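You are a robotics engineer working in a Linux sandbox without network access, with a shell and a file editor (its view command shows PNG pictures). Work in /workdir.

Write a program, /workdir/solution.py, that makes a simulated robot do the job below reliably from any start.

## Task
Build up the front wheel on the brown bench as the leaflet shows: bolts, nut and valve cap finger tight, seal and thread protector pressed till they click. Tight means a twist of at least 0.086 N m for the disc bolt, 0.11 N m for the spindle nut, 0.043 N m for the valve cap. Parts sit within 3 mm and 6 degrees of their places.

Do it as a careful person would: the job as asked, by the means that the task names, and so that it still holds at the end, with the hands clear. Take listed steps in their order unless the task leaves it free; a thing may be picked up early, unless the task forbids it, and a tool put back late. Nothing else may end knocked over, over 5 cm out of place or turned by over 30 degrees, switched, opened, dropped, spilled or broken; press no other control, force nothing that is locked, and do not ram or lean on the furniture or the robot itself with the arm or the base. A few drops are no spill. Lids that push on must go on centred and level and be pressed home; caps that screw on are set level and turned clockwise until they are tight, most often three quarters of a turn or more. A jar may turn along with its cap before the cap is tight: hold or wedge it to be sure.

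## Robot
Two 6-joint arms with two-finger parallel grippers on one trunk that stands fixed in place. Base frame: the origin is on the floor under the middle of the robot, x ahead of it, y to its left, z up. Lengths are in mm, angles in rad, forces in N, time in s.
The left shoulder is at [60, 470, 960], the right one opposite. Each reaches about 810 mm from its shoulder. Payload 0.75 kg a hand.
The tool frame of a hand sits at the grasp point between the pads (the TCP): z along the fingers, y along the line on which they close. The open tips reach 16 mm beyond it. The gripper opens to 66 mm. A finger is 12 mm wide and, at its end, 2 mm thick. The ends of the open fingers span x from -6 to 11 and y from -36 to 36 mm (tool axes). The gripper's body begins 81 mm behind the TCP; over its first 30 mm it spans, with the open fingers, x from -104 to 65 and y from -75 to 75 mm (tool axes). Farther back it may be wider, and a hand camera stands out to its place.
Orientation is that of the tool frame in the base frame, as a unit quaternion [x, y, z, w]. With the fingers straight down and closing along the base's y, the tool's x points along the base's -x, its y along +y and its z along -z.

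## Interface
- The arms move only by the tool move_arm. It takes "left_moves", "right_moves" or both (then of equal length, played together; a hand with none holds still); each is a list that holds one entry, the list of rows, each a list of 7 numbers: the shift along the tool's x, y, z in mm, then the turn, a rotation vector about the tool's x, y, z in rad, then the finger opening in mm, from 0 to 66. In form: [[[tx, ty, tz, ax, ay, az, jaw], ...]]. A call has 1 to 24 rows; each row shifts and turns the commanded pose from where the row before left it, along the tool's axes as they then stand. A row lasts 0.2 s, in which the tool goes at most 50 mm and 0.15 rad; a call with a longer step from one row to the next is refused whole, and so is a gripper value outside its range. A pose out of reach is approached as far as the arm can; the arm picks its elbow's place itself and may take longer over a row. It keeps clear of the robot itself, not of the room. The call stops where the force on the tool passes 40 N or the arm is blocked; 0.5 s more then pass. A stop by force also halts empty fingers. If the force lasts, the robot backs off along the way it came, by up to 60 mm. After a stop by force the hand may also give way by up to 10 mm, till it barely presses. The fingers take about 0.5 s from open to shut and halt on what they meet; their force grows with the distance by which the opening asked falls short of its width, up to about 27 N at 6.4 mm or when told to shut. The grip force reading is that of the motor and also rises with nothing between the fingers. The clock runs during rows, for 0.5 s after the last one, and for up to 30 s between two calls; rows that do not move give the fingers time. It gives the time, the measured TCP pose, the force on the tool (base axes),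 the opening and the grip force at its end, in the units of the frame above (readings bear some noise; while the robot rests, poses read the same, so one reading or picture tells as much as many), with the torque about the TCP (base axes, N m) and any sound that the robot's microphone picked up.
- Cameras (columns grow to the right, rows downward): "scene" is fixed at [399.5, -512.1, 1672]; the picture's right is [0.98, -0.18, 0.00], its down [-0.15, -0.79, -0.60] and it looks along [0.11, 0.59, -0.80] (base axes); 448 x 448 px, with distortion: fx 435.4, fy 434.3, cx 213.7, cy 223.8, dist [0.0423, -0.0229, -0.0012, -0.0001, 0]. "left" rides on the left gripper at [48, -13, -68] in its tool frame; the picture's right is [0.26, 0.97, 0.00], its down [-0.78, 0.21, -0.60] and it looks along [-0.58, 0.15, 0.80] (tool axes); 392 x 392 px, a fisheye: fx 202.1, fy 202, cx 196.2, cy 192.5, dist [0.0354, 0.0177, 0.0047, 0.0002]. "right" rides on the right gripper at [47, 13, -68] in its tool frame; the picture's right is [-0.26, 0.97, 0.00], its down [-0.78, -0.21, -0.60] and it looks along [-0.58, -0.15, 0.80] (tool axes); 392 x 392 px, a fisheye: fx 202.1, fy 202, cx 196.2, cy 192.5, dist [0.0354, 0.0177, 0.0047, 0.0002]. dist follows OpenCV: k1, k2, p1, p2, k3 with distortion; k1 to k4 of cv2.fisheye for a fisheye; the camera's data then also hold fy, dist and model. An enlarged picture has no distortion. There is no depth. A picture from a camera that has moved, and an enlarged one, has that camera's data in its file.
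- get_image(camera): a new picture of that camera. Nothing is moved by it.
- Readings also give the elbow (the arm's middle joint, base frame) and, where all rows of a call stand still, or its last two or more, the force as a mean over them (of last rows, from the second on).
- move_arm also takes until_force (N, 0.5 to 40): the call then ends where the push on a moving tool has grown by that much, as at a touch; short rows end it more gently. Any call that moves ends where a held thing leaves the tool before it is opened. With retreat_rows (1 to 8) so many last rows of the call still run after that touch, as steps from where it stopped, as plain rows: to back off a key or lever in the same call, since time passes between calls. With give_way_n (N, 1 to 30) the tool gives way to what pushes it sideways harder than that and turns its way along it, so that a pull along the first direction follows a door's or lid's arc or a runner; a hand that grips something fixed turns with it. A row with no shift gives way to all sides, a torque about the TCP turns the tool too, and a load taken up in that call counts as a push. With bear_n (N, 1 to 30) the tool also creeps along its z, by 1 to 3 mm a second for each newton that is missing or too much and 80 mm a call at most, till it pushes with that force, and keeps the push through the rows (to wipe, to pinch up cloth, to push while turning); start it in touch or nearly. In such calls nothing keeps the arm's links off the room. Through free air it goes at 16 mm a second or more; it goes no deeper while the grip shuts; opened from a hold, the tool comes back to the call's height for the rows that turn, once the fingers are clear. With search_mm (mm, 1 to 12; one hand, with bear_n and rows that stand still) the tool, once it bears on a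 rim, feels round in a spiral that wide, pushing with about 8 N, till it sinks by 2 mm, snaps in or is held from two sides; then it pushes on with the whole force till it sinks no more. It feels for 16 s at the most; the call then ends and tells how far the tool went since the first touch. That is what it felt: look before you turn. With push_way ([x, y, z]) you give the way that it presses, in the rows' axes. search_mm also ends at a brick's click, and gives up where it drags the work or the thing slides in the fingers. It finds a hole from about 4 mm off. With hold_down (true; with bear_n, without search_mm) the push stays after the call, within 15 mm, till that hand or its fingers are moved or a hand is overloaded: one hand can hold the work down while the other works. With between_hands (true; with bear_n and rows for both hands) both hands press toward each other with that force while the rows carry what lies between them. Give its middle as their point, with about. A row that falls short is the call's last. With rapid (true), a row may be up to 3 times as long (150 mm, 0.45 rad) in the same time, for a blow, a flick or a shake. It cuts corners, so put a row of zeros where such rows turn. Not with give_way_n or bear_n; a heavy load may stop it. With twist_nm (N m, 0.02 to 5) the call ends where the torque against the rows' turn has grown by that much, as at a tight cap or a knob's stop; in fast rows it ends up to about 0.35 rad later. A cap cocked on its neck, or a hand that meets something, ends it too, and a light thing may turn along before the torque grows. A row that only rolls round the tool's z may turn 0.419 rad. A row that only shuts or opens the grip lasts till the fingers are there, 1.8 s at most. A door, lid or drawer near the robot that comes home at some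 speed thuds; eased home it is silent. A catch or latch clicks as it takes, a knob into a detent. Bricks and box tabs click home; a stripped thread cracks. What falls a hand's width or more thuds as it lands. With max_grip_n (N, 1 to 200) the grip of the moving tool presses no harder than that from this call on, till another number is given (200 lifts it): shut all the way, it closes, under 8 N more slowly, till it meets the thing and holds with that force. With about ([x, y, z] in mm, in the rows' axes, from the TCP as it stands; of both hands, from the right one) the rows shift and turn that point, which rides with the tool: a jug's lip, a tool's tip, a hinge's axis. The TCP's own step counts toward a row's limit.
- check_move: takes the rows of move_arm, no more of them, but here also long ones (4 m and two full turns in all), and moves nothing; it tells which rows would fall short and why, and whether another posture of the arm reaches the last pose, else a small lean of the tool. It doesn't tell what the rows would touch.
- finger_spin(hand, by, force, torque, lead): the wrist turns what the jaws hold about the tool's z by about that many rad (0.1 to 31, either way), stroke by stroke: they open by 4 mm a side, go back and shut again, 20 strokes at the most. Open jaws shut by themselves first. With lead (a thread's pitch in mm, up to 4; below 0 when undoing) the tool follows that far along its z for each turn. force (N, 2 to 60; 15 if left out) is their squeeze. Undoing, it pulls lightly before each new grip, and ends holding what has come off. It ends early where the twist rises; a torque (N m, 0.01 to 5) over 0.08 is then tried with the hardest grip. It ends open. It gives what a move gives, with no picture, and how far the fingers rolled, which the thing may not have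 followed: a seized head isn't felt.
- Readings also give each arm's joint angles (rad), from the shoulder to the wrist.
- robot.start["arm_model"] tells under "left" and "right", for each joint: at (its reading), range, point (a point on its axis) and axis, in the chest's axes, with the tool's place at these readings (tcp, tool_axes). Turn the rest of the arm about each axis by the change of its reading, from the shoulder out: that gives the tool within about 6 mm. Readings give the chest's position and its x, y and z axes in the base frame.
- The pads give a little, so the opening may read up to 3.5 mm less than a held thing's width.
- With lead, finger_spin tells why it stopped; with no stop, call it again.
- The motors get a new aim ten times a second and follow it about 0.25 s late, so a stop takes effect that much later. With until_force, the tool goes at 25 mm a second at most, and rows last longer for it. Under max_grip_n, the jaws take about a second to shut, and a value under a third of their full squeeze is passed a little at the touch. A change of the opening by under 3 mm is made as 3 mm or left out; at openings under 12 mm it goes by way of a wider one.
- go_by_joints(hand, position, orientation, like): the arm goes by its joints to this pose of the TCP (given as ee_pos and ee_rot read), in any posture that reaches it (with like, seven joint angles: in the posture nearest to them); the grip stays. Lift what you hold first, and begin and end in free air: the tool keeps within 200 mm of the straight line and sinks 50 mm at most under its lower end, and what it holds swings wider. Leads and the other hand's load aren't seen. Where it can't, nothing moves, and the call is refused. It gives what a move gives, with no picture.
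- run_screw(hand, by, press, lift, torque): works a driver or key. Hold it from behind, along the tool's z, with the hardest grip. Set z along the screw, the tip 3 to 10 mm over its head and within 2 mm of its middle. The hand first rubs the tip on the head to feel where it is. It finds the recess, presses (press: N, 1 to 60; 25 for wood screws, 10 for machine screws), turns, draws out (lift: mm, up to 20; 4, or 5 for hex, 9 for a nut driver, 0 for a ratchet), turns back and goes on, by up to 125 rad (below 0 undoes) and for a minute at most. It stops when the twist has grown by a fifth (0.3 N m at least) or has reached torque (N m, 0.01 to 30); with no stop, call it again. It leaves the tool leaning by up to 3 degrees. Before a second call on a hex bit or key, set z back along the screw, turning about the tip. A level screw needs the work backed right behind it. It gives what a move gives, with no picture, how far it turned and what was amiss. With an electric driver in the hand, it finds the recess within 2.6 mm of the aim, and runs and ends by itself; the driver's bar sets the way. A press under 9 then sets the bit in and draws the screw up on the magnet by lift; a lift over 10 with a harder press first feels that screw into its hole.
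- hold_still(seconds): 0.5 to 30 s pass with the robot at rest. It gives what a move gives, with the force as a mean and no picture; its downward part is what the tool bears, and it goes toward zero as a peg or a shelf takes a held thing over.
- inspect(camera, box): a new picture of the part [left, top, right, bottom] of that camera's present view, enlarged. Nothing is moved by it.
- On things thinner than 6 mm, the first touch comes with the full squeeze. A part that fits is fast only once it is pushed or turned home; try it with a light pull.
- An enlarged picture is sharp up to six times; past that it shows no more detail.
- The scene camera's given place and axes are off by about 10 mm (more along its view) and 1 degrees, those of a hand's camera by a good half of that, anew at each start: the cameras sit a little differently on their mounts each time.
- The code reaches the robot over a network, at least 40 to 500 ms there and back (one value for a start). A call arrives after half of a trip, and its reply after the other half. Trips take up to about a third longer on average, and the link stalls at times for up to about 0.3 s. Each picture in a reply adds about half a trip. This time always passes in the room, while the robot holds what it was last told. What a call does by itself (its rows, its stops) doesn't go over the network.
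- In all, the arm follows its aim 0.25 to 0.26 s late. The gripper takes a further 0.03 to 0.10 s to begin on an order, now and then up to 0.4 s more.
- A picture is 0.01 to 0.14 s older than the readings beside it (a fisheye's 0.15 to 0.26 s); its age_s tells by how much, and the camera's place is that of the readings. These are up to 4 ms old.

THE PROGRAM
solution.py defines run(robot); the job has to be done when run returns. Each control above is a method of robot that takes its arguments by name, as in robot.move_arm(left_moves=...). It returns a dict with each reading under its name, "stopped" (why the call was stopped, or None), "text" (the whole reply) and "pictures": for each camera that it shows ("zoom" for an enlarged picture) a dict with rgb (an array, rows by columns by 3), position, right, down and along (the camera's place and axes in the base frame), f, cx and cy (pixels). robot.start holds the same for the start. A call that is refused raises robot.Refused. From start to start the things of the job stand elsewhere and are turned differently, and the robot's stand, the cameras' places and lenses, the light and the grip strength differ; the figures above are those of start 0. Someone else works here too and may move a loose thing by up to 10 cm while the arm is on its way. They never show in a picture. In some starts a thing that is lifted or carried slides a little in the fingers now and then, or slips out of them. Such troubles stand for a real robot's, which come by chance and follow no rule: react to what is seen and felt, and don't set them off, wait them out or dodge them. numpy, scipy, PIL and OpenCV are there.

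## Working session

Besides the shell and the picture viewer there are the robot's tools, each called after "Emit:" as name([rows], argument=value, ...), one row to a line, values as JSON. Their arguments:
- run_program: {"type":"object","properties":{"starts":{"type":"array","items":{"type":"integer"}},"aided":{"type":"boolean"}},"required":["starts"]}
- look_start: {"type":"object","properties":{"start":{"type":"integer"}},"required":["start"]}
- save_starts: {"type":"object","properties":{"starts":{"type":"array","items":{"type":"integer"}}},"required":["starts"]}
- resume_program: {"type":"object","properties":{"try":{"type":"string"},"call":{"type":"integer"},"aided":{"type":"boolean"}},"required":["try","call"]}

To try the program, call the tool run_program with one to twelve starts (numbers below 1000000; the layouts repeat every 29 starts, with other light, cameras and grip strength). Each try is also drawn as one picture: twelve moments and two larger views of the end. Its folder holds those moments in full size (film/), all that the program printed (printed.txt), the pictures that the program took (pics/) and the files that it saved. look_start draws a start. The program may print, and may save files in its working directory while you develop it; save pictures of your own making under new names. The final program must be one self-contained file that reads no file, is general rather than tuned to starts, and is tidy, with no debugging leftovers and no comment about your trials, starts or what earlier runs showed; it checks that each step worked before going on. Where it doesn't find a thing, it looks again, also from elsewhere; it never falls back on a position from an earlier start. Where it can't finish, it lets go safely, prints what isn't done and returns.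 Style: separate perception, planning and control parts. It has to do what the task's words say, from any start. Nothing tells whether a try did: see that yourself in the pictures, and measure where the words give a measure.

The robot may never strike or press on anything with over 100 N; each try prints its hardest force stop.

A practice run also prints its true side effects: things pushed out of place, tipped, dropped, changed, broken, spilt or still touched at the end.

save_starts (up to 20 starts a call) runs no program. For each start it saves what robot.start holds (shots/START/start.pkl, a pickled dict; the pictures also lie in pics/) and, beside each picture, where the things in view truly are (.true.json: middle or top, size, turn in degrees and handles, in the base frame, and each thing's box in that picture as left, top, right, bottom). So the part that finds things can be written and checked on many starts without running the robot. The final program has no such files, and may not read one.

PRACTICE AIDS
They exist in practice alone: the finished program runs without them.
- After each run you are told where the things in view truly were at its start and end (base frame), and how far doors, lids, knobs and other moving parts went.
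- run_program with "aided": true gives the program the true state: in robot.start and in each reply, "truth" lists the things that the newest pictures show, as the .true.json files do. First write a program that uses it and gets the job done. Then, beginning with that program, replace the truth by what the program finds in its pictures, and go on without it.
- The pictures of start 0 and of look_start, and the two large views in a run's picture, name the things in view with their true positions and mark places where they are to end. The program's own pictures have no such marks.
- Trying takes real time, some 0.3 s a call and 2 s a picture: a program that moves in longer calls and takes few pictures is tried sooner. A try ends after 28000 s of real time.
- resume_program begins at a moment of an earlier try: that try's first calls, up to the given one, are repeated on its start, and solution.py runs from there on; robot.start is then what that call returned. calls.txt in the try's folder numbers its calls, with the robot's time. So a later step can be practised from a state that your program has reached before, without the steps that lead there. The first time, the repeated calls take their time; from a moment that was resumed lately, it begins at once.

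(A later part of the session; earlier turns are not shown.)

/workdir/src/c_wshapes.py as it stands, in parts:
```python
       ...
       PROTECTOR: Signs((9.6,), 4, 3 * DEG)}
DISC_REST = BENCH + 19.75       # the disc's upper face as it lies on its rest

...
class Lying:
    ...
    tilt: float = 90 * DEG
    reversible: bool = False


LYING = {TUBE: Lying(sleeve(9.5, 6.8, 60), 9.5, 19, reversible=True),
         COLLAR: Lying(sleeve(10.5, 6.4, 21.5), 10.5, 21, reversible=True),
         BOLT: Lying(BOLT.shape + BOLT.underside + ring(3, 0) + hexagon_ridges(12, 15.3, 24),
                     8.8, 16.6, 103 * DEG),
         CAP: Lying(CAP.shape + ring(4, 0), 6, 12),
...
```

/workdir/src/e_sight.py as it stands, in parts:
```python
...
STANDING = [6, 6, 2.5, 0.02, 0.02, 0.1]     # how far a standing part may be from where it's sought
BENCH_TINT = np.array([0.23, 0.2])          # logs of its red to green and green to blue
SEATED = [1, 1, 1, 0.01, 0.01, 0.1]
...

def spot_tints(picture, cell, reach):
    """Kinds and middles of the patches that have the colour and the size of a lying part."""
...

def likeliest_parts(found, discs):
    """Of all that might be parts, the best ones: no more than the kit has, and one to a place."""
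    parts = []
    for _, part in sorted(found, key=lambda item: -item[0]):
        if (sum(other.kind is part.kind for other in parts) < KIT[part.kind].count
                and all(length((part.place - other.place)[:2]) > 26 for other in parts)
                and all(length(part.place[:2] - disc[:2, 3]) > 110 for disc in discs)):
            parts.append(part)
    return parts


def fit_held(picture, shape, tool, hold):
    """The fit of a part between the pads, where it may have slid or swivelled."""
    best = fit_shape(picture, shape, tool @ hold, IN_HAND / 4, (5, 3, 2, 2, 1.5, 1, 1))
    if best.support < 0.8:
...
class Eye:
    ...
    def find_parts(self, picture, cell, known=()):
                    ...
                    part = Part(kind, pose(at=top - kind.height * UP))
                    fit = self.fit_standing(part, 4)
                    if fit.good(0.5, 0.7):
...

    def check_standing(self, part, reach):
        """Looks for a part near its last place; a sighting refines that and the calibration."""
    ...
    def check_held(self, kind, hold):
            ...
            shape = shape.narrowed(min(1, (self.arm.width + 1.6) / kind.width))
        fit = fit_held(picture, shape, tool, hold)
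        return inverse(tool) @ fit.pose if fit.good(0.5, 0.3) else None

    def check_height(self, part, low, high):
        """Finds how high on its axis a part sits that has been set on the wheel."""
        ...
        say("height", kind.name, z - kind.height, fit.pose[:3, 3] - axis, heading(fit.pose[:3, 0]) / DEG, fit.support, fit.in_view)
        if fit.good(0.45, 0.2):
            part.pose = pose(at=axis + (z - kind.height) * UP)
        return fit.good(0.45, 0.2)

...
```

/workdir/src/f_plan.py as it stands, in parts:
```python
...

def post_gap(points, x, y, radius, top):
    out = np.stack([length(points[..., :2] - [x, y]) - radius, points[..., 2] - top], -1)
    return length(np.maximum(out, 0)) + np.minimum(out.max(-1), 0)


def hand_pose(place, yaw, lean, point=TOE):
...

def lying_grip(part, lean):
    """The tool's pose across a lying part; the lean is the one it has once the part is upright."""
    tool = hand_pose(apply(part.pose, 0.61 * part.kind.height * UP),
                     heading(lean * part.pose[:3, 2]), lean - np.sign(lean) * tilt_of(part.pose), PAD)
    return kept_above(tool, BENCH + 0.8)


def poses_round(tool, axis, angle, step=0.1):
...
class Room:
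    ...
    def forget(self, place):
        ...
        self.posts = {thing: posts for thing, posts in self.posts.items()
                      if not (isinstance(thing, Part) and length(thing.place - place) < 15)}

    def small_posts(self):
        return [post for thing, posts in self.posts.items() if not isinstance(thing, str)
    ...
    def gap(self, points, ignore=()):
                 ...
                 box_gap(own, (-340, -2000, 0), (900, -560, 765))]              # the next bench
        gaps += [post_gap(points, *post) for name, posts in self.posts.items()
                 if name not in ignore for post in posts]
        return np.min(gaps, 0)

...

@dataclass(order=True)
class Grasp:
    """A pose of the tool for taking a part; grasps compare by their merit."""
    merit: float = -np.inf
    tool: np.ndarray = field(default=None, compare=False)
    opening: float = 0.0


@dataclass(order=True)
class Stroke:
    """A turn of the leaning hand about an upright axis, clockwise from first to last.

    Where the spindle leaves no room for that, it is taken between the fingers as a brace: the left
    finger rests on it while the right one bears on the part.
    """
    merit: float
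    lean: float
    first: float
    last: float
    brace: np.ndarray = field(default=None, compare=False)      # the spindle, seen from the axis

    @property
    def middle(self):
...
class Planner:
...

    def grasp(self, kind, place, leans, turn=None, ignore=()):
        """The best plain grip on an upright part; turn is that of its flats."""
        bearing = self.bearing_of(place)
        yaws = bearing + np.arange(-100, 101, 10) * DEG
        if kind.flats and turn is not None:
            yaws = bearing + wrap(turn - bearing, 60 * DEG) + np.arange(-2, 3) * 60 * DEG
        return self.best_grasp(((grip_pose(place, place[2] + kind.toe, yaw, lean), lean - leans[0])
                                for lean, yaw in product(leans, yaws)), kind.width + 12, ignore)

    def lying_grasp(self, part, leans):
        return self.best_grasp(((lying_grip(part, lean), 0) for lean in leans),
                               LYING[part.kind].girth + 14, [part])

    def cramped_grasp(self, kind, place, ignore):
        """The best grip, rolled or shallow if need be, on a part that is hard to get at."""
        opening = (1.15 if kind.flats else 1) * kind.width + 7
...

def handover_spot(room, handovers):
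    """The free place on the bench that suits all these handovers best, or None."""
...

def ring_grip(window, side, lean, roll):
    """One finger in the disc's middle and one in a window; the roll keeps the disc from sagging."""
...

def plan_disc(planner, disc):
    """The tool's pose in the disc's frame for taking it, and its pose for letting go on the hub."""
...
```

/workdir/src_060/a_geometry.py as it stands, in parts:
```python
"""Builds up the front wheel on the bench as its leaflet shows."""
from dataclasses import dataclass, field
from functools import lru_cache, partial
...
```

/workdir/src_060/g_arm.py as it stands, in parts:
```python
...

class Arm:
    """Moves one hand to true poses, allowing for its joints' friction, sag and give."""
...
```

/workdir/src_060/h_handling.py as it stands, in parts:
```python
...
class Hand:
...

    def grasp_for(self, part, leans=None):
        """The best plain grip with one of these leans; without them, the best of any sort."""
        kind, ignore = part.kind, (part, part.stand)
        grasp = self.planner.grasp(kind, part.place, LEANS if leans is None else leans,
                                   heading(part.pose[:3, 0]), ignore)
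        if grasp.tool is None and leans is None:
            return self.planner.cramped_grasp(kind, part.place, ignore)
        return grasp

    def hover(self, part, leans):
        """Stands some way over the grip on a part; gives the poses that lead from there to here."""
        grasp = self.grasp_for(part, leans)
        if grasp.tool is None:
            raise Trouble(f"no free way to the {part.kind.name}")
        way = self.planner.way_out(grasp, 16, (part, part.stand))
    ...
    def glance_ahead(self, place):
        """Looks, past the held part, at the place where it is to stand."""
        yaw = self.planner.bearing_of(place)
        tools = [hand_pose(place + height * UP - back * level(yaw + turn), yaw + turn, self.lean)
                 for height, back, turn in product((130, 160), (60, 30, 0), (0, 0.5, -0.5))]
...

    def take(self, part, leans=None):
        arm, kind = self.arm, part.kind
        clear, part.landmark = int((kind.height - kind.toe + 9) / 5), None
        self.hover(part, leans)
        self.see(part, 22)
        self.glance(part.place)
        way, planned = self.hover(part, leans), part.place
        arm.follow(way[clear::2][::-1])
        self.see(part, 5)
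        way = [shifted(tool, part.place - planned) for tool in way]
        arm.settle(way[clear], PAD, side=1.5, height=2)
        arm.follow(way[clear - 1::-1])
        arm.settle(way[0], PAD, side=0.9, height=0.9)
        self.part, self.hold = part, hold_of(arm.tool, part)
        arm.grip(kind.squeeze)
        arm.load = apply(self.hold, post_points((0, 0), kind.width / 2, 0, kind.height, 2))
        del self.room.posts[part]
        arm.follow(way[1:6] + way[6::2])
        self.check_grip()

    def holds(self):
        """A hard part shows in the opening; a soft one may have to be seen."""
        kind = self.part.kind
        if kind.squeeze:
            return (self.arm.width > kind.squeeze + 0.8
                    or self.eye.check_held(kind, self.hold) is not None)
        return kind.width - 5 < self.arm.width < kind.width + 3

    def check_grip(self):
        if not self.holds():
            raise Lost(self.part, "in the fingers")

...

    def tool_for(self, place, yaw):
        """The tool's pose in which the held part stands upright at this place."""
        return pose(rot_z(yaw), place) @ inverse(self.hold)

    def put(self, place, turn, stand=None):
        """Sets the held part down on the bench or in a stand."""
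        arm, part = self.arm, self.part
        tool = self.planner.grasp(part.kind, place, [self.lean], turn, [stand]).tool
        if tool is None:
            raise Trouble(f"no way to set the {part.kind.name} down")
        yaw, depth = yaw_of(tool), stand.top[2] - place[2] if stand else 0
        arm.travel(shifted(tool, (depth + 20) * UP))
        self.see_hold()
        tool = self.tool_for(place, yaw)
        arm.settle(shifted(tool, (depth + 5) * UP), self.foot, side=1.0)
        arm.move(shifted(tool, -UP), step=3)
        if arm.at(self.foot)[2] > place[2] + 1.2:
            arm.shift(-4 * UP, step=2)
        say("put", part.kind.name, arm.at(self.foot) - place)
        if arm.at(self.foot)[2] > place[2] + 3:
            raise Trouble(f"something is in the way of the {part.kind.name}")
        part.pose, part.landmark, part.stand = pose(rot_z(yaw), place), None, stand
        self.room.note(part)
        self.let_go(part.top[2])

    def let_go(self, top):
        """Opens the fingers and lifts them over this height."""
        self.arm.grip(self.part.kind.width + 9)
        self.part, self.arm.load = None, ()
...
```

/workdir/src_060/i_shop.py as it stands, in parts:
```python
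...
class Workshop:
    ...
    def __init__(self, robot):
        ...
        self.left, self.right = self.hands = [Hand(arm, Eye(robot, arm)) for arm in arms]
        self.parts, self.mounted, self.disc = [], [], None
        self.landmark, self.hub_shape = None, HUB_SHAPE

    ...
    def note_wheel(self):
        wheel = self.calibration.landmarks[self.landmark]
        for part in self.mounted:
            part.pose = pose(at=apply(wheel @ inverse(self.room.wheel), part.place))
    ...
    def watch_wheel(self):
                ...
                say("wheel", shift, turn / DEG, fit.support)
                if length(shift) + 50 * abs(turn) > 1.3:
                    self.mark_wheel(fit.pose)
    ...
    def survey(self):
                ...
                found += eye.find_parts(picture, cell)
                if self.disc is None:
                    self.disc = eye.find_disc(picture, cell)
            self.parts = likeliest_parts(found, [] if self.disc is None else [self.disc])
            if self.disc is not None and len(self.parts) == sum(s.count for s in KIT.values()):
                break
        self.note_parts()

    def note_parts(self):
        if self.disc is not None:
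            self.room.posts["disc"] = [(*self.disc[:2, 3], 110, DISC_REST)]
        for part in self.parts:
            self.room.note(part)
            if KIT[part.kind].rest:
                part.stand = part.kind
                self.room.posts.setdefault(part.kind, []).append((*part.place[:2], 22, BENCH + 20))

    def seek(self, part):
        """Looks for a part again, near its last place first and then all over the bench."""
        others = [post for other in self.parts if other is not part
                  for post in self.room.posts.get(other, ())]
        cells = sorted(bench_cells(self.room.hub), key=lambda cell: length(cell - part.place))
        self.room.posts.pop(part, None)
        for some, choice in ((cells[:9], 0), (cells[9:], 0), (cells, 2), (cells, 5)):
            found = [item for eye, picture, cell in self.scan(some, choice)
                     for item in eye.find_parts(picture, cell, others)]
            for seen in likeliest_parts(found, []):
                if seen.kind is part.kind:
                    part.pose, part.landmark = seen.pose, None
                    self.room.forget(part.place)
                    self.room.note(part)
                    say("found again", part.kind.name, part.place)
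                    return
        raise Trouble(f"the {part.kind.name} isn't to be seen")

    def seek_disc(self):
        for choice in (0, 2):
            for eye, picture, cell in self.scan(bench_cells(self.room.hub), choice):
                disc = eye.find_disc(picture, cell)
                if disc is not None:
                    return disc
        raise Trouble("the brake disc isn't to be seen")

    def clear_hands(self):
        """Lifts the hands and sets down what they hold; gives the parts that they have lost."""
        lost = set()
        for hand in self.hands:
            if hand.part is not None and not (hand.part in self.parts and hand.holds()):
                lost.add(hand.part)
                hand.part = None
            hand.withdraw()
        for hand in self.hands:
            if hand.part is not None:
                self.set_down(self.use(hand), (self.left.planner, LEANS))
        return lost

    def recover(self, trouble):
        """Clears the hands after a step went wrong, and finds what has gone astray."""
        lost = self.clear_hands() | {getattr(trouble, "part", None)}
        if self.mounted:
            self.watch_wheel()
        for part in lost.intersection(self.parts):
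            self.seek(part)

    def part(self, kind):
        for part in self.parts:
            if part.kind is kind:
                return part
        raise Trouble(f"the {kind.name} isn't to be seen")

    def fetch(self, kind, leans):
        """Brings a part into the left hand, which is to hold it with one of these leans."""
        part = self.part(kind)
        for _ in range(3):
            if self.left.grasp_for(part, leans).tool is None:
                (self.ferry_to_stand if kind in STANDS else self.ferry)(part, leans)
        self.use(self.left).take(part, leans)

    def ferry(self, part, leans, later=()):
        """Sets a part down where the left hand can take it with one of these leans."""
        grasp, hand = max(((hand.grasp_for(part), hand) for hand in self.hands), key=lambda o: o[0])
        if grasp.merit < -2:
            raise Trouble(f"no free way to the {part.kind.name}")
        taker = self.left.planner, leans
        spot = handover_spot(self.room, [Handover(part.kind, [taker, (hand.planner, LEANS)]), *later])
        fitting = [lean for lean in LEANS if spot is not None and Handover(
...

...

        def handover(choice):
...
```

View /tmp/m.png

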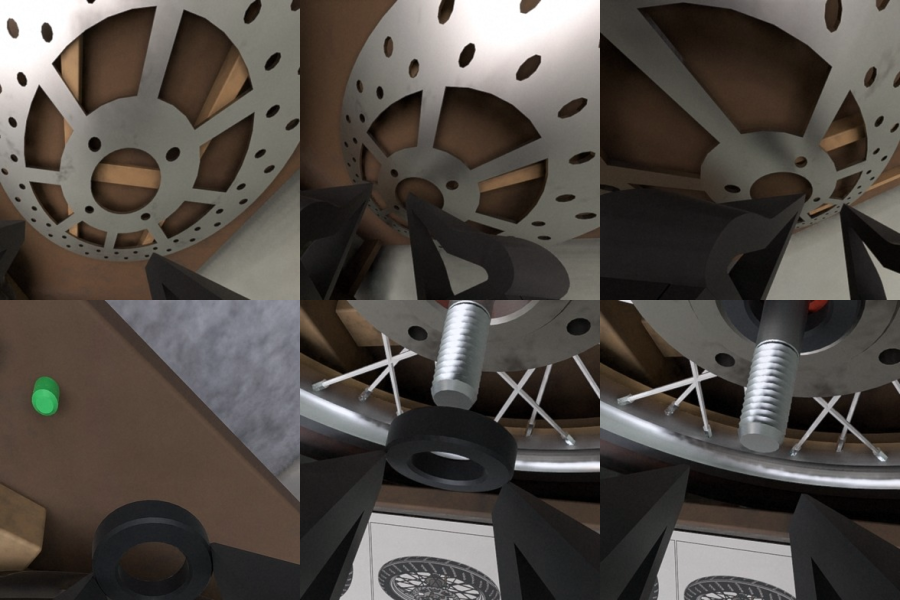

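```bash
cd /workdir/dev; python3 - <<'EOF'
from ed import *
import re,glob
for f in glob.glob('../src/*.py'):
    s=open(f).read();open(f,'w').write(s.replace('fit_standing','fit_part').replace('check_standing','check_part'))
# ---------------- sight
sub('e_sight.py','BENCH_TINT =','TOPPLED = [3, 3, 3, 0.1, 0.03, 0.1]\nBENCH_TINT =')
put('e_sight.py','''
def streak_heading(picture, middle, half):
    """The heading along which the shading changes least, as it does along a lying cylinder."""
    steps = np.linspace(-half, half, 25)
    places = middle + np.stack(np.meshgrid(steps, steps, 0), -1)[:, :, 0]
    along_y, along_x = np.gradient(picture.sample(picture.tone, picture.pixels(places)), axis=(0, 1))
    slopes = ((along_x + 1j * along_y) ** 2).mean(-1)
    return np.angle(-(slopes / np.sqrt(np.abs(slopes) + 1)).sum()) / 2
''',after='spot_tints')
put('e_sight.py','''
def guess_lying(picture, kind, middle):
    """The part that lies about there, if the picture bears that out, or None."""
    turns = np.arange(24) * 15 * DEG
    if not kind.flats:
        turns = streak_heading(picture, middle, 0.3 * kind.width) + turns[::12]
    fit = search_shape(picture, LYING[kind].shape, [lying_pose(kind, middle, a) for a in turns], 7,
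                       TOPPLED, tries=8)
    return Part(kind, lying_as_seen(picture, kind, fit)) if fit.good(0.5, 0.7) else None
''',after='streak_heading')
put('e_sight.py','''
def lying_as_seen(picture, kind, fit):
    middle = picture.on_level(Part(kind, fit.pose).middle, BENCH + LYING[kind].middle)
    return lying_pose(kind, middle, heading(fit.pose[:3, 2]))
''',after='streak_heading')
put('e_sight.py','''
def likeliest_parts(found, discs):
    """Of all that might be parts, the best ones: no more than the kit has, and one to a place."""
    parts = []
    for _, part in sorted(found, key=lambda item: -item[0]):
        fellows = [other for other in parts if other.kind is part.kind]
        in_one_rack = all(part.lying or other.lying or length(part.place - other.place) < 130
                          for other in fellows)
        if (len(fellows) < KIT[part.kind].count and in_one_rack
                and all(length((part.middle - other.middle)[:2]) > 26 for other in parts)
                and all(length(part.place[:2] - disc[:2, 3]) > 110 for disc in discs)):
            parts.append(part)
    return parts
''')
put('e_sight.py','''
def least_slid(seen, before, point, eye):
    """The pose of a held part that shows like the seen one and is the likeliest after the last."""
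    shifts = np.arange(-9, 9, 0.1)[:, None] * unit(apply(seen, point) - eye)
    slides = apply(inverse(before), apply(seen, point) + shifts) - point
    costs = length(slides[:, :2]) ** 2 + 2 * np.log1p((slides[:, 2] / 0.85) ** 2)
    return shifted(seen, shifts[costs.argmin()])
''',after='fit_held')
put('e_sight.py','''
    def find_parts(self, picture, cell, known=(), kit=KIT):
        """What may be parts, other than the known posts, in a picture of a patch of the bench."""
        found = []
        for x, y, radius, top in known:
            if length(cell[:2] - [x, y]) < 150:
                picture.hide(post_points((x, y), radius, BENCH, top, 2))
        for kind, signs in kit.items():
            tops = cell + (signs.rest + kind.height) * UP
            for top, score in spot_rings(picture, tops, 72, signs.rings, 0.6, signs.count + 2):
                if score > 0.25 and has_tint(picture, top, signs):
                    part = Part(kind, pose(at=top - kind.height * UP))
                    fit = self.fit_part(part, 4)
                    if fit.good(0.5, 0.7):
                        part.pose = pose(rot_z(heading(fit.pose[:3, 0])), part.place)
                        found.append((score + fit.support + kind.width / 100, part))
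        for part in filter(None, (guess_lying(picture, *spot) for spot in spot_tints(picture, cell, 72))):
            fit = self.fit_part(part, 4)
            say("lying?", part.kind.name, part.middle, fit.support, fit.in_view)
            if fit.good(0.6, 0.7):
                part.pose = lying_as_seen(self.picture, part.kind, fit)
                found.append((2 * fit.support, part))
        return found
''')
put('e_sight.py','''
    def fit_part(self, part, reach):
        kind = part.kind
        picture = self.look(part.middle, 0.6 * max(kind.width, kind.height) + reach + 8)
        shape, slack, turns = kind.shape, STANDING, range(-30, 30, 10) if kind.flats else [0]
        if part.lying:
            shape, slack, turns = LYING[kind].shape, TOPPLED, range(-16, 17, 8)
        guesses = [turned(part.pose, rot_z(turn * DEG), part.middle) for turn in turns]
        return search_shape(picture, shape, guesses, reach, slack)
''')
put('e_sight.py','''
    def check_part(self, part, reach, support=0.5):
        """Looks for a part near its last place; a sighting refines that and the calibration."""
        kind, fit, picture = part.kind, self.fit_part(part, reach), self.picture
        if not fit.good(support):
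            return False
        if part.lying:
            part.pose = lying_as_seen(picture, kind, fit)
            return True
        top = picture.on_level(apply(fit.pose, kind.height * UP), part.top[2])
        if reach > 10 and not (fit.good(0.8) or has_tint(picture, top, KIT[kind])):
            return False
        if part.landmark is None or length(top - part.top) > 4:
            upright = pose(rot_z(heading(fit.pose[:3, 0])), top - kind.height * UP)
            part.landmark = self.calibration.new_landmark(upright, [9, 9, 0.4, 0.01, 0.01, 0.1])
        self.calibration.add(self.side, picture, part.landmark, fit, size_doubt=0.02)
        part.pose = self.calibration.landmarks[part.landmark]
        return True
''')
sub('e_sight.py','''        fit = fit_held(picture, shape, tool, hold)
''','''        fit = fit_held(picture, shape, tool, hold)
        if kind.width < 15 or kind.squeeze:     # its size in the picture doesn't tell how far it is
            fit.pose = least_slid(fit.pose, tool @ hold, kind.height / 2 * UP, picture.camera[:3, 3])
''')
sub('e_sight.py','''        if fit.good(0.45, 0.2):
            part.pose = pose(at=axis + (z - kind.height) * UP)
        return fit.good(0.45, 0.2)''','''        seen = fit.good({BOLT: 0.68, SEAL: 0.45}.get(kind, 0.58), 0.2)
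        if seen:
            part.pose = pose(at=axis + (z - kind.height) * UP)
        return seen''')
sub('c_wshapes.py','DISC_REST = BENCH','DROPPED_KIT = {**KIT, WASHER: replace(KIT[WASHER], rest=0)}\nDISC_REST = BENCH')
sub('a_geometry.py','import dataclass, field','import dataclass, field, replace')
sub('c_wshapes.py','''    reversible: bool = False
''','''    reversible: bool = False

    @property
    def leans(self):
        """The leans, reckoned from its axis, of the grips with which it can be stood up."""
        return self.tilt - np.array([37, 40, 43]) * DEG
''')
# ---------------- planning
put('f_plan.py','''
def post_gap(points, x, y, radius, top):
    out, over = np.hypot(points[..., 0] - x, points[..., 1] - y) - radius, points[..., 2] - top
    return np.hypot(np.maximum(out, 0), np.maximum(over, 0)) + np.minimum(np.maximum(out, over), 0)
''')
put('f_plan.py','''
def rack_posts(bolts):
    """Posts that fill the rack with these bolts in it; its empty holes may be at either end."""
    first, last = max(product(bolts, bolts), key=lambda pair: length(pair[0] - pair[1]))
    rack = pose(rot_z(heading(last - first)), first)
    return [(*apply(rack, [x, y, 0])[:2], 10, BENCH + 20)
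            for x, y in product(np.linspace(length(last - first) - 130, 130, 12), (-9, 9))]
''',after='post_gap')
sub('f_plan.py','''        gaps += [post_gap(points, *post) for name, posts in self.posts.items()
                 if name not in ignore for post in posts]
        return np.min(gaps, 0)''','''        posts = [post for thing, posts in self.posts.items() if thing not in ignore for post in posts]
        if posts:
            gaps.append(post_gap(points[..., None, :], *np.transpose(posts)).min(-1))
        return np.min(gaps, 0)''')
sub('f_plan.py','length(thing.place - place) < 15','length(thing.middle - place) < 15')
put('f_plan.py','''
    def grasp(self, kind, place, leans, turn=None, ignore=()):
        """The best plain grip on an upright part; turn is that of its flats."""
        bearing, toe = self.bearing_of(place), max(place[2] + kind.toe, BENCH - 1)
        yaws = bearing + np.arange(-100, 101, 10) * DEG
        if kind.flats and turn is not None:
            yaws = bearing + wrap(turn - bearing, 60 * DEG) + np.arange(-2, 3) * 60 * DEG
        return self.best_grasp(((grip_pose(place, toe, yaw, lean), lean - leans[0])
                                for lean, yaw in product(leans, yaws)), kind.width + 12, ignore)
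''',cls='Planner')
put('f_plan.py','''
    def lying_grasp(self, part, leans):
        """The best grip across a lying part, with one of these leans from its axis."""
        return self.best_grasp(((lying_grip(part, lean), 0) for lean in leans),
                               LYING[part.kind].girth + 14, [part])
''',cls='Planner')
put('f_plan.py','''
    def moving_grasp(self, part):
        """The best grip, across or lengthwise, with which a lying part can be laid elsewhere."""
        best, kind = Grasp(), part.kind
        for quarter, lean, short in product(range(4), np.arange(-30, 51, 10) * DEG, (0, 2, -2)):
            opening, height = (LYING[kind].girth + 9, 0.61 * kind.height)
            if quarter % 2:
                opening, height = kind.height + 10, kind.height / 2
            yaw = heading(part.pose[:3, 2]) + quarter * np.pi / 2
            place = apply(part.pose, height * UP) - short * level(yaw)
            tool = kept_above(hand_pose(place, yaw, lean, PAD), BENCH + 0.8)
            if opening < 50 and self.reaches(tool) and self.reaches(shifted(tool, 40 * UP)):
                gap = self.clearance(tool, opening, ("bench", part))
                merit = (np.interp(gap, [-100, 3, 15], [-100, 3, 8]) - 0.5 * self.strain(tool)
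                         - quarter % 2 - abs(short) / 2)
                best = max(best, Grasp(merit, tool, opening))
        return best
''',after='lying_grasp',cls='Planner')
put('f_plan.py','''
def lying_grip(part, lean):
    """The tool's pose across a lying part; the lean is the one it has once the part is upright."""
    tool = hand_pose(apply(part.pose, 0.61 * part.kind.height * UP), heading(part.pose[:3, 2]),
                     lean - tilt_of(part.pose), PAD)
    return kept_above(tool, BENCH + 0.8)
''')
sub('f_plan.py','def handover_spot(','''@dataclass
class Relay:
    """A lying part that the giver has to lay down such that one of the takers can stand it up."""
    kind: Kind
    hold: np.ndarray
    giver: Planner
    takers: list

    def rate(self, spot, least=-np.inf):
        """The merit of the poorer grip there, if it can pass the least, and the best turn."""
        best = least, None
        for turn in np.arange(24) * 15 * DEG:
            part = Part(self.kind, lying_pose(self.kind, spot, turn))
            merit = self.giver.best_grasp([(part.pose @ inverse(self.hold), 0)], 40, ()).merit
            if merit > best[0]:
                merit = min(merit, max(0, *(taker.lying_grasp(part, LYING[self.kind].leans).merit
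                                            for taker in self.takers)))
            best = max(best, (merit, turn), key=lambda option: option[0])
        return best


def handover_spot(''')
# ---------------- handling
put('h_handling.py','''
    def grasp_for(self, part, leans=None):
        """The best plain grip with one of these leans; without them, the best of any sort."""
        kind, ignore = part.kind, (part, part.stand)
        if part.lying and leans is None:
            return self.planner.moving_grasp(part)
        if part.lying:
            return self.planner.lying_grasp(part, leans)
        grasp = self.planner.grasp(kind, part.place, LEANS if leans is None else leans,
                                   heading(part.pose[:3, 0]), ignore)
        if grasp.tool is None and leans is None:
            return self.planner.cramped_grasp(kind, part.place, ignore)
        return grasp
''')
put('h_handling.py','''
    def take(self, part, leans=None):
        """Takes a part. One that lies counts as upright from then on if leans are given."""
        arm, kind = self.arm, part.kind
        clear, part.landmark = 6 if part.lying else int((kind.height - kind.toe + 9) / 5), None
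        self.hover(part, leans)
        self.see(part, 22)
        self.glance(part.middle)
        way, planned = self.hover(part, leans), part.middle
        arm.follow(way[clear::2][::-1])
        self.see(part, 5)
        way = [shifted(tool, part.middle - planned) for tool in way]
        arm.settle(way[clear], PAD, side=1.5, height=2)
        arm.follow(way[clear - 1::-1])
        arm.settle(way[0], PAD, side=0.9, height=0.9)
        if part.lying and leans is None:
            self.part, self.hold = part, inverse(arm.tool) @ part.pose
        else:
            self.part, self.hold, part.pose = part, hold_of(arm.tool, part), pose(at=part.place)
        arm.grip(kind.squeeze)
        say("took", kind.name, arm.width)
        arm.load = apply(self.hold, post_points((0, 0), kind.width / 2, 0, kind.height, 2))
        self.room.posts.pop(part, None)
        arm.follow(way[1:6] + way[6::2])
        self.check_grip()
''')
put('h_handling.py','''
    def holds(self):
        """A hard part shows in the opening; a soft one may have to be seen."""
        kind, width = self.part.kind, self.arm.width
        if not kind.squeeze:
            return kind.width - 5 < width < (kind.height if kind is BOLT else kind.width) + 3
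        if abs(width - kind.squeeze) > 0.8:
            return width > kind.squeeze
        seen = self.eye.check_held(kind, self.hold)
        return seen is not None and length(seen[:3, 3] - self.foot) < 3
''')
put('h_handling.py','''
    def tool_for(self, place, yaw):
        """The tool's pose, with this heading, in which the held part stands upright at the place."""
        return pose(rot_z(yaw - yaw_of(inverse(self.hold))), place) @ inverse(self.hold)
''')
put('h_handling.py','''
    def put(self, place, turn, stand=None):
        """Stands the held part on the bench or in a stand."""
        arm, part = self.arm, self.part
        tool = self.planner.grasp(part.kind, place, [self.lean], turn, [stand]).tool
        if tool is None:
            raise Trouble(f"no way to set the {part.kind.name} down")
        yaw, depth = yaw_of(tool), stand.top[2] - place[2] if stand else 0
        arm.travel(self.tool_for(place + (depth + 20) * UP, yaw))
        self.see_hold()
        arm.settle(self.tool_for(place + (depth + 5) * UP, yaw), self.foot, side=1.0)
        tool = kept_above(self.tool_for(place, yaw), place[2] + min(part.kind.toe - 1, depth + 2))
        arm.move(shifted(tool, -UP), step=3)
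        if arm.at(self.foot)[2] > apply(tool, self.foot)[2] + 1.2:
            arm.shift(-4 * UP, step=2)
        say("put", part.kind.name, arm.at(self.foot) - place)
        if arm.at(self.foot)[2] > apply(tool, self.foot)[2] + 3:
            raise Trouble(f"something is in the way of the {part.kind.name}")
        self.leave(pose((tool @ self.hold)[:3, :3], place), stand)
''')
put('h_handling.py','''
    def lay(self, place, turn):
        """Lays the held part on the bench, as it lay before it was taken but for the turn."""
        lies = lying_pose(self.part.kind, place, turn)
        tool = lies @ inverse(self.hold)
        self.arm.travel(shifted(tool, 25 * UP))
        self.check_grip()
        self.arm.settle(shifted(tool, 6 * UP), side=2)
        self.arm.move(tool, step=2)
        self.leave(lies, None)
''',after='put')
put('h_handling.py','''
    def leave(self, where, stand):
        part = self.part
        part.pose, part.landmark, part.stand = where, None, stand
        self.room.note(part)
        self.let_go(max(top for *_, top in self.room.posts[part]))
''',after='lay')
sub('h_handling.py','self.arm.grip(self.part.kind.width + 9)','self.arm.grip(max(self.part.kind.width, self.arm.width) + 9)')
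# ---------------- workshop
sub('g_arm.py','class Arm:','''class Missing(Trouble):
    """A thing isn't to be seen anywhere, so there is no use in trying again."""


class Arm:''')
sub('i_shop.py','''        self.parts, self.mounted, self.disc = [], [], None
''','''        self.parts, self.disc = [], None
        self.mounted = {}       # the parts that are on the wheel, with the stroke that suits each
''')
sub('i_shop.py','for part in self.mounted:','for part, _ in self.mounted.values():')
sub('i_shop.py','abs(turn) > 1.3','abs(turn) > 0.9')
put('i_shop.py','''
    def note_parts(self):
        if self.disc is not None:
            self.room.posts["disc"] = [(*self.disc[:2, 3], 110, DISC_REST)]
        for part in self.parts:
            self.room.note(part)
            if KIT[part.kind].rest and not part.lying:
                part.stand = part.kind
                self.room.posts[part.kind] = [(*part.place[:2], 22, BENCH + 20)]
        if BOLT in self.room.posts:
            self.room.posts[BOLT] = rack_posts([p.place for p in self.parts if p.stand is BOLT])
''')
put('i_shop.py','''
    def seek(self, part):
        """Looks for a part near its last place and then all over the bench; tells if it's found."""
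        self.room.posts.pop(part, None)
        if part.stand is not None and any(eye.check_part(part, 4, support=0.7)
                                          for eye, _, _ in self.scan([part.place], 0)):
            self.room.note(part)
            return True
        others = [post for other in self.parts for post in self.room.posts.get(other, ())]
        cells = sorted(bench_cells(self.room.hub), key=lambda cell: length(cell - part.place))
        for some, choice in ((cells[:9], 0), (cells[9:], 0), (cells, 2), (cells, 5)):
            found = [item for eye, picture, cell in self.scan(some, choice)
                     for item in eye.find_parts(picture, cell, others, DROPPED_KIT)]
            for seen in likeliest_parts(found, []):
                if seen.kind is part.kind:
                    part.pose, part.landmark = seen.pose, None
                    part.stand = BOLT if seen.kind is BOLT and not seen.lying else None
                    self.room.forget(part.middle)
                    self.room.note(part)
                    say("found again", part.kind.name, part.middle, part.lying)
                    return True
        return False
''')
sub('i_shop.py','''raise Trouble("the brake disc isn't to be seen")''','''raise Missing("the brake disc isn't to be seen")''')
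put('i_shop.py','''
    def clear_hands(self):
        """Lifts the hands and sets down what they hold."""
        for hand in self.hands:
            if hand.part in self.parts and not hand.holds():
                self.lost.add(hand.part)
            if hand.part in self.lost or hand.part not in self.parts:
                hand.part = None
            hand.withdraw()
        for hand in self.hands:
            if hand.part is not None:
                self.set_down(self.use(hand), (self.left.planner, LEANS))
''')
put('i_shop.py','''
    def recover(self, trouble):
        """Clears the hands after a step went wrong, and finds what has gone astray."""
        if isinstance(trouble, Lost):
            self.lost.add(trouble.part)
        self.clear_hands()
        for part in list(self.lost):
            found = self.seek(part)
            if part in self.parts and not found:
                raise Missing(f"the {part.kind.name} isn't to be seen")
            if found and part not in self.parts:
                self.parts.append(part)
                self.mounted = {name: item for name, item in self.mounted.items() if item[0] is not part}
            self.lost.remove(part)
''')
sub('i_shop.py','self.parts, self.disc = [], None','self.parts, self.lost, self.disc = [], set(), None')
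put('i_shop.py','''
    def part(self, kind):
        for part in sorted(self.parts, key=lambda part: part.lying):
            if part.kind is kind:
                return part
        self.parts.append(Part(kind, pose(at=self.room.hub)))
        raise Lost(self.parts[-1], "to be seen")
''')
put('i_shop.py','''
    def best_hand(self, part, leans=None):
        """The hand that can take a part best, and the merit of its grip."""
        return max(((hand, hand.grasp_for(part, leans).merit) for hand in self.hands),
                   key=lambda option: option[1])
''',after='part')
put('i_shop.py','''
    def fetch(self, kind, leans):
        """Brings a part into the left hand, which is to hold it with one of these leans."""
        part = self.part(kind)
        for _ in range(3):
            if part.lying or self.left.grasp_for(part, leans).tool is None:
                (self.ferry_to_stand if kind in STANDS else self.ferry)(part, leans)
        self.use(self.left).take(part, leans)
''')
put('i_shop.py','''
    def ready_to_raise(self, part):
        """Lays a lying part, if need be, such that it can be stood up; gives the hand for that."""
        lying = LYING[part.kind]
        for _ in range(3):
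            for _ in range(1 + lying.reversible):
                hand, merit = self.best_hand(part, lying.leans)
                if merit > 33:
                    return hand
                part.pose = turned(part.pose, rot_z(np.pi * lying.reversible), part.middle)
            hand, merit = self.best_hand(part)
            say("relay", part.kind.name, hand.arm.side, merit)
            if merit < -4:
                break
            self.use(hand).take(part)
            self.set_down(hand)
        raise Trouble(f"no way to stand the {part.kind.name} up")
''',after='fetch')
put('i_shop.py','''
    def ferry(self, part, leans, later=()):
        """Stands a part where the left hand can take it with one of these leans."""
        if part.lying:
            hand, fitting = self.ready_to_raise(part), LYING[part.kind].leans
        else:
            hand, fitting = self.ready_to_ferry(part, leans, later)
        self.use(hand).take(part, fitting)
        self.set_down(hand, leans, later)
''')
put('i_shop.py','''
    def ready_to_ferry(self, part, leans, later):
        """The hand that is to take a standing part, and any leans that suit its new place too."""
        (hand, merit), taker = self.best_hand(part), (self.left.planner, leans)
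        if merit < -2:
            raise Trouble(f"no free way to the {part.kind.name}")
        spot = handover_spot(self.room, [Handover(part.kind, [taker, (hand.planner, LEANS)]), *later])
        fitting = [lean for lean in LEANS if spot is not None and Handover(
            part.kind, [taker, (hand.planner, [lean])]).rate(spot)[0] > 36]
        return hand, fitting if hand.grasp_for(part, fitting).merit > 0 else None
''',after='ready_to_raise')
put('i_shop.py','''
    def set_down(self, hand, leans=LEANS, later=()):
        """Sets the held part on a free place; if it can be, on one that suits the left hand."""
        part, takers = hand.part, [(self.left.planner, leans), (hand.planner, LEANS[2:])]
        best, spare = (Handover(part.kind, [(hand.planner, [hand.lean]), taker]) for taker in takers)
        plans = [[best, *later]] * 3 + [[spare]] * 2
        if part.lying:
            plans = [[Relay(part.kind, hand.hold, hand.planner, [h.planner for h in self.hands])]] * 3
        for plan in plans:
            spot = handover_spot(self.room, plan)
            if spot is not None:
                hand.glance_ahead(spot)
                if self.room.is_free(spot):
                    return (hand.lay if part.lying else hand.put)(spot, plan[0].rate(spot)[1])
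        raise Trouble("there is no free place on the bench")
''')
sub('i_shop.py','self.set_down(self.use(hand), (self.left.planner, LEANS))','self.set_down(self.use(hand))')
put('i_shop.py','''
    def ferry_to_stand(self, part, leans):
        """Hands over a part that can't be taken off the bare bench, with another as its stand."""
        kind, height = STANDS[part.kind]
        stand, choice = self.part(kind), LYING[part.kind].leans if part.lying else LEANS
        hand = self.ready_to_raise(part) if part.lying else self.best_hand(part, choice)[0]

        def handover(choice):
            return Handover(part.kind, [(hand.planner, choice), (self.left.planner, leans)], height)

        def fitting(merit):
            return [lean for lean in choice if handover([lean]).rate(stand.place, [stand, part])[0] > merit]

        choice = [lean for lean in choice if hand.grasp_for(part, [lean]).merit > 0]
        if stand.lying or not (fitting(38) or part.stand is stand):
            self.ferry(stand, LEANS, [handover(choice)])
        if part.stand is not stand:
            self.use(hand).hover(stand, LEANS)
            hand.see(stand, 15)
        self.use(hand).take(part, fitting(38) or fitting(0))
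        _, turn = handover([hand.lean]).rate(stand.place, [stand])
        hand.put(stand.place + height * UP, turn, stand)
''')
sub('h_handling.py','''        yaw = self.planner.bearing_of(place)
        tools = [hand_pose(place + height * UP - back * level(yaw + turn), yaw + turn, self.lean)''','''        yaw, lean = self.planner.bearing_of(place), 20 * DEG if self.part.lying else self.lean
        tools = [hand_pose(place + height * UP - back * level(yaw + turn), yaw + turn, lean)''')
EOF
grep -h "left the tool" ../runs/060_start21/said.txt | head -2; grep -h " height " ../runs/060_*/said.txt | python3 -c "
import sys,re,collections
D=collections.defaultdict(list)
for l in sys.stdin:
    m=re.search(r'height ([a-z ]+) [\d.]+ \[.*?\] \S+ (\S+) (\S+)',l);D[m.group(1)].append(float(m.group(2)))
for k,v in D.items(): v.sort();print(k,len(v),v[:14])
"
```

```text
[998 1354s] >> carry_out/fit_bolt/screw/turn stopped in row 11 (left hand): the held thing left the tool; the commanded pose  
[1004 1365s] >> carry_out/fit_bolt/screw/turn stopped in row 11 (left hand): the held thing left the tool; the commanded pose  
distance tube 30 [0.0, 0.0, 0.0, 0.0, 0.0, 0.0, 0.33, 0.33, 0.36, 0.38, 0.38, 0.4, 0.42, 0.42]
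ball bearing 24 [0.78, 0.82, 0.83, 0.84, 0.84, 0.9, 0.93, 0.94, 0.94, 0.95, 0.95, 0.96, 0.96, 0.97]
dust seal 20 [0.45, 0.48, 0.7, 0.72, 0.73, 0.74, 0.78, 0.81, 0.82, 0.82, 0.82, 0.83, 0.83, 0.83]
disc bolt 136 [0.2, 0.2, 0.21, 0.23, 0.25, 0.25, 0.27, 0.27, 0.31, 0.38, 0.38, 0.38, 0.4, 0.42]
short collar 2 [0.85, 0.89]
washer 2 [0.96, 0.98]
spindle nut 20 [0.68, 0.69, 0.71, 0.72, 0.73, 0.74, 0.74, 0.75, 0.75, 0.75, 0.76, 0.76, 0.77, 0.78]
valve cap 5 [0.91, 0.94, 0.94, 0.94, 0.94]
thread protector 1 [0.84]
```

```bash
cd /workdir/dev; for f in ../runs/060_*/said.txt; do awk '/fetched/{k=$5; n=0} / try /{n++} / in \[/{sub(/.* in \[/,""); gsub(/\]/,""); printf "%s:%d:%s ", k, n, $3} END{print ""}' $f; done; python3 - <<'EOF'
from ed import *
s=open('../src/j_steps.py').read()
s=s.replace('''        self.started = {}       # the parts that are on the wheel, with the stroke that suits each
''','').replace('self.started','self.shop.mounted')
open('../src/j_steps.py','w').write(s)
sub('a_geometry.py','from dataclasses','from contextlib import suppress\nfrom dataclasses')
sub('i_shop.py','''        self.clear_hands()
        for part in list(self.lost):''','''        self.clear_hands()
        if self.mounted:
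            with suppress(Trouble):     # the disc may lie askew on the hub
                self.watch_wheel()
        for part in list(self.lost):''')
put('j_steps.py','''
    def feel_face(self, tool):
        """How much higher than in this pose the held part meets the face beside its hole."""
        arm, beside = self.arm, shifted(tool, -9 * level(yaw_of(tool)))
        arm.move(shifted(beside, 4 * UP))
        arm.approach(shifted(beside, -4 * UP))
        error = (arm.at(self.hand.foot) - apply(tool, self.hand.foot))[2]
        arm.follow([shifted(beside, 3 * UP), shifted(beside, 7 * UP), shifted(tool, 7 * UP)])
        say("face", error)
        return np.clip(error, -3, 3)
''',after='fetch')
put('j_steps.py','''
    def enter(self, mouth, yaw, depth):
        """Feels round for the pin, or the hole, that has its mouth there, and starts the part."""
        arm, hand = self.arm, self.hand

        def sunk():
            return mouth[2] + error - arm.at(hand.foot)[2]

        for count in range(16):
            if count % 4 == 0:
                hand.see_hold()
                error = self.feel_face(hand.tool_for(mouth, yaw)) if hand.part.kind is BOLT else 0
                tool = hand.tool_for(mouth + error * UP, yaw)
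                arm.settle(shifted(tool, 4 * UP), hand.foot, side=0.7, height=1.2)
            offset = -0.75 * np.sqrt(count) * level(yaw + 2.4 * (count - 1))
            arm.approach(shifted(tool, offset - 3 * UP))
            say("try", offset, arm.at(hand.foot) - mouth, sunk())
            if sunk() > 1.2:
                arm.shift((3 - depth) * UP, step=2)
                if sunk() < depth / 2:
                    arm.follow([shifted(arm.goal, by) for by in (*1.5 * level(SIXTHS), 0 * UP)])
                hand.see_hold()
                say("in", arm.at(hand.foot) - mouth, sunk())
                if sunk() > depth / 2:
                    return
            arm.move(shifted(tool, offset + 5 * UP), step=4)
        raise Trouble(f"the {hand.part.kind.name} doesn't go in its place")
''')
put('j_steps.py','''
    def start(self, name, stroke, mouth, depth=8.0):
        """Sets the held part on the wheel. If it slips out there, it may drop into its place."""
        hand, part = self.hand, self.hand.part
        hover = max(14, SPINDLE_TOP - 6 - mouth[2] - part.kind.toe)
        self.arm.travel(hand.tool_for(mouth + hover * UP, stroke.entry))
        hand.check_grip()
        try:
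            self.enter(mouth, stroke.entry, depth)
        except Lost:
            self.shop.mount(name, part, stroke, mouth)
            hand.let_go(SPINDLE_TOP + 10)
            self.see_height(part, mouth[2] - SEATS[part.kind])
            raise Trouble(f"the {part.kind.name} slipped from the fingers") from None
        self.shop.mount(name, part, stroke, mouth - depth * UP)
''')
put('i_shop.py','''
    def mount(self, name, part, stroke, place):
        """Notes that a part is on the wheel and no longer one of the loose ones."""
        part.pose, part.stand = pose(at=place), None
        self.parts.remove(part)
        self.mounted[name] = part, stroke
''',after='part')
sub('j_steps.py','''raise Trouble(f"the {part.kind.name} isn't to be seen in its place")''','''raise Lost(part, "to be seen in its place")''')
sub('j_steps.py','''        self.check_seat(self.shop.mounted[kind][0])''','''        with suppress(Lost if kind is TUBE else ()):    # deep in the hub it may be out of sight
            self.check_seat(self.shop.mounted[kind][0])''')
sub('j_steps.py','''            self.see_height(part, 14)
''','''            with suppress(Lost):    # while it's loose it may lie askew
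                self.see_height(part, 14)
''')
sub('j_steps.py','        return not stopped\n','''        return not stopped or "left the tool" in stopped    # the fingers slide off a tight part\n''')
sub('j_steps.py','self.planner.bolt_strokes(mouth)), mouth, 8)','self.planner.bolt_strokes(mouth)), mouth, 10)')
sub('j_steps.py','''        raise Trouble(f"the {kind.name} doesn't come tight")''','''        if not heights:
            raise Lost(part, "to be seen in its place")
        raise Trouble(f"the {kind.name} doesn't come tight")''')
sub('k_main.py','''            trouble = error
''','''            trouble = error
        if isinstance(trouble, Missing):
            break
''')
sub('k_main.py','range(5)','range(7)')
EOF
```

```text
tube:1:-9.22 bearing:1:-2.69 bearing:2:-9.41 seal:1:-10.67 
tube:1:-8.65 bearing:1:-7.31 seal:1:-10.49 bolt:1:-4.92 
tube:1:-13.85 bearing:1:-10.84 seal:1:-9.23 
tube:2:-12.23 bearing:1:-7.83 seal:1:-10.11 bolt:1:-7.85 bolt:1:-6.78 bolt:1:-6.07 
tube:1:-5.17 bearing:1:-5.38 seal:1:-11.99 bolt:1:-6.26 bolt:1:-6.79 bolt:1:-5.11 
tube:1:-9.67 bearing:1:-8.7 seal:1:-15.48 bolt:1:-4.81 
tube:1:-7.63 bearing:1:-7.12 seal:1:-8.92 bolt:1:-8.16 bolt:1:-8.85 bolt:1:-7.91 bolt:1:-6.6 collar:1:-5.68 5.22:1:-8.21 nut:1:-5.45 
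tube:1:-7.33 bearing:1:-5.91 seal:1:-9.51 bolt:1:-9.01 bolt:1:-6.19 
tube:5:1.28 tube:10:0.91 tube:1:-16.04 bearing:2:-5. 
tube:1:-11.09 
tube:1:-11.32 bearing:1:-7.95 seal:1:-10.68 
tube:2:-12.48 bearing:1:-9.15 seal:1:-11.17 bolt:1:-8.6 bolt:1:-6.42 bolt:1:-8.98 bolt:1:-9.71 collar:1:-7.9 15.07:1:-10.44 nut:1:-5.83 cap:1:-5.56 protector:1:-3.8 
```

```bash
cd /workdir/dev; python3 - <<'EOF'
from ed import *
put('f_plan.py','''
def rest_points(disc):
    """Points on the bars of the rest, given the pose of the disc on it."""
    bars = [*product(range(-70, 71, 4), (-52, -46, -40, 40, 46, 52)),
            *product((-6, 0, 6), range(-40, 41, 4))]
    return apply(disc, [(x, y, z) for (x, y), z in product(bars, (-4, -10))])
''',after='ring_grip')
put('f_plan.py','''
def plan_disc(planner, disc, rest, tried):
    """The tool's pose in the disc's frame for taking it, and its pose for letting go on the hub."""
    hub, best = planner.room.hub, (np.inf, None)
    spindle = post_points(hub, 6, SPIGOT, SPINDLE_TOP)
    offsets = [r * level(a) for r in range(0, 19, 2) for a in np.arange(16 if r else 1) * np.pi / 8]
    for lean, side, window in product(np.arange(10, 51, 5) * DEG, (1, -1),
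                                      np.arange(22.5, 360, 45) * DEG):
        grip = ring_grip(window, side, lean, DISC_ROLL)
        take = disc @ grip
        if not (all(planner.reaches(shifted(take, z * UP), 0.9) for z in (0, 120))
                and planner.clearance(take, 33, ("bench", "disc")) > 8
                and apply(take, hand_points(33))[:, 2].min() > BENCH):
            continue
        risk = (6 * (min(finger_gap(take, opening, rest) for opening in (0, 12, 25, 33)) < 1)
                + 2 * sum(length(take[:3, 3] - place) < 15 for place in tried) + planner.strain(take))
        for quarter, roll in product(np.arange(4) * np.pi / 2, np.array([22, 18, 14, 10]) * DEG):
            give = shifted(ring_grip(quarter + window, side, lean, roll), hub)
            give = shifted(give, (SPIGOT + 1.5 - apply(give, hand_points(25))[:, 2].min()) * UP)
            cost = risk + planner.strain(shifted(give, 55 * UP)) + 7 * (lean - roll)
            for offset in takewhile(lambda offset: cost + length(offset) / 6 < best[0], offsets):
                tool = shifted(give, offset)
                if (finger_gap(tool, 31, spindle) > 2.5
                        and planner.reaches(shifted(tool, 55 * UP), 0.9)):
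                    best = cost + length(offset) / 6, (grip, tool)
                    plan_disc.note = (round(window / DEG), side, round(lean / DEG), round(roll / DEG), offset, round(risk, 1))  # say(
    return best[1]
''')
put('f_plan.py','''
def disc_lift(room, disc):
    """The way in which the disc is to be lifted: straight up, or away from what is beside it."""
    rim = apply(disc, post_points((0, 0), 110, 0, 0, 1))
    return max((40 * UP + aside for aside in (0, *25 * level(np.arange(8) * np.pi / 4))),
               key=lambda way: min(room.gap(rim + way / 2, ["bench"]).min(), 15))
''',after='plan_disc')
sub('j_steps.py','''shop.left.planner

    def fit(self):''','''shop.left.planner
        self.tried = []         # the places where it has been gripped

    def fit(self):''')
put('j_steps.py','''
    def fit(self):
        if not self.tried or self.see_on_hub() is None:
            disc = self.shop.seek_disc() if self.tried else self.shop.disc
            self.shop.watch_wheel()
            self.bring(disc)
        seat = inverse(self.room.wheel) @ self.seat()
        self.shop.hub_shape = disc_shape().moved(seat) + solid(13, 0, 50)
''',cls='DiscStep')
put('j_steps.py','''
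    def bring(self, disc):
        arm = self.arm
        plan = plan_disc(self.planner, disc, rest_points(self.shop.disc), self.tried)
        self.tried.append(apply(disc, plan[0][:3, 3]) if plan else disc[:3, 3])
        if plan is None:
            raise Trouble("no way to carry the brake disc")
        grip, release = plan
        say("plan", plan_disc.note)
        disc = self.take(disc, grip)
        if arm.shift(disc_lift(self.room, disc), step=5):
            self.check_grip()
            self.let_go(disc @ grip)
            raise Trouble("something holds the brake disc down")
        try:
            self.set_down(release)
        except Trouble:
            self.check_grip()
            arm.rise(SPINDLE_TOP + 20)
            self.set_down(disc @ grip)
            raise
''',cls='DiscStep')
put('j_steps.py','''
    def take(self, disc, grip):
        """Grips the disc by its inner ring; gives its pose as seen from close by."""
        arm = self.arm
        arm.jaw = 33
        arm.travel(nudged(disc @ grip, [0, 0, -45, 0, 0, 0]))
        disc = self.eye.check_disc([disc @ pose(rot_z(a * DEG)) for a in (0, -3, 3, -6, 6)], 15)
        if disc is None:
            raise Trouble("the brake disc isn't where it was")
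        arm.settle(nudged(disc @ grip, [0, 0, -24, 0, 0, 0]), DISC_PAD, side=1.5, height=2)
        arm.settle(disc @ grip, DISC_PAD, side=1, height=1)
        arm.grip(0)
        self.check_grip()
        arm.load = apply(inverse(arm.tool) @ disc, post_points((0, 0), 110, -15, 0, 2))
        arm.weight = self.WEIGHT
        self.room.posts.pop("disc", None)
        return disc
''',after='bring',cls='DiscStep')
sub('j_steps.py','''        arm.settle(shifted(tool, 6 * UP), DISC_PAD, side=2, height=2)
''','''        arm.settle(shifted(tool, 6 * UP), DISC_PAD, side=2, height=2)
        self.let_go(tool)

    def let_go(self, tool):
        arm = self.arm
''')
put('i_shop.py','''
    def seek_disc(self):
        cells = sorted(bench_cells(self.room.hub), key=lambda cell: length(cell - self.disc[:3, 3]))
        for choice in (0, 2, 5):
            for eye, picture, cell in self.scan(cells, choice):
                disc = eye.find_disc(picture, cell)
                if disc is not None:
                    self.room.note_disc(disc)
                    return disc
        raise Missing("the brake disc isn't to be seen")
''')
sub('i_shop.py','''        if self.disc is not None:
            self.room.posts["disc"] = [(*self.disc[:2, 3], 110, DISC_REST)]
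''','''        self.room.note_disc(self.disc)
''')
sub('i_shop.py','''                break
        self.note_parts()''','''                break
        if self.disc is None:
            raise Missing("the brake disc isn't to be seen")
        self.note_parts()''')
put('f_plan.py','''
    def note_disc(self, disc):
        self.posts["disc"] = [(*disc[:2, 3], 110, DISC_REST)]
''',after='small_posts')
EOF
python3 - <<'EOF'
from rig import *
for st in range(29):
    room,hub,parts=true_room(st);room.note_wheel(room.wheel)
    t=[t for n,t in things(st) if t['name'].endswith('brake disc')][0]
    disc=pose(rot_z(wrap(t['yaw']*DEG,np.pi/2)),[*t['centre'][:2],DISC_REST])
    for p in parts:
        if p.kind in(TUBE,BEARING,SEAL): room.posts.pop(p)
    pl=plan_disc(Planner(LINK['left'],room),disc,rest_points(disc),[])
    print(st,(disc[:2,3]-hub[:2]),t['yaw'],pl and plan_disc.note,disc_lift(room,disc)[:2])
EOF
```

```text
0 [-96. 421.] -96.0 None [0. 0.]
1 [-125.  446.] -67.0 None [-17.68 -17.68]
2 [-51. 453.] -77.0 None [ -0. -25.]
3 [-180.  450.] -66.0 None [ -0. -25.]
4 [-211.  422.] -96.0 None [0. 0.]
5 [-142.  429.] -76.0 None [0. 0.]
6 [-203.  437.] -84.0 None [0. 0.]
7 [-138.  456.] -70.0 None [ -0. -25.]
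8 [-182.  446.] -84.0 None [-17.68 -17.68]
9 [-119.  441.] -107.0 None [-17.68 -17.68]
10 [-75. 460.] -108.0 None [ -0. -25.]
11 [-84. 448.] -65.0 None [-17.68 -17.68]
12 [-99. 445.] -64.0 None [-17.68 -17.68]
13 [-116.  421.] -94.0 None [0. 0.]
14 [-63. 441.] -85.0 None [-17.68 -17.68]
15 [-100.  415.] -93.0 None [0. 0.]
16 [-126.  438.] -87.0 None [0. 0.]
17 [-184.  449.] -94.0 None [-17.68 -17.68]
18 [-126.  450.] -104.0 None [-17.68 -17.68]
19 [-139.  432.] -95.0 None [0. 0.]
20 [-130.  426.] -96.0 None [0. 0.]
21 [-76. 438.] -71.0 None [0. 0.]
22 [-116.  446.] -64.0 None [-17.68 -17.68]
23 [-156.  438.] -104.0 None [0. 0.]
24 [-137.  425.] -93.0 None [0. 0.]
25 [-162.  440.] -81.0 None [0. 0.]
26 [-183.  447.] -76.0 None [-17.68 -17.68]
27 [-142.  457.] -99.0 None [ -0. -25.]
28 [-96. 458.] -101.0 None [ -0. -25.]
```

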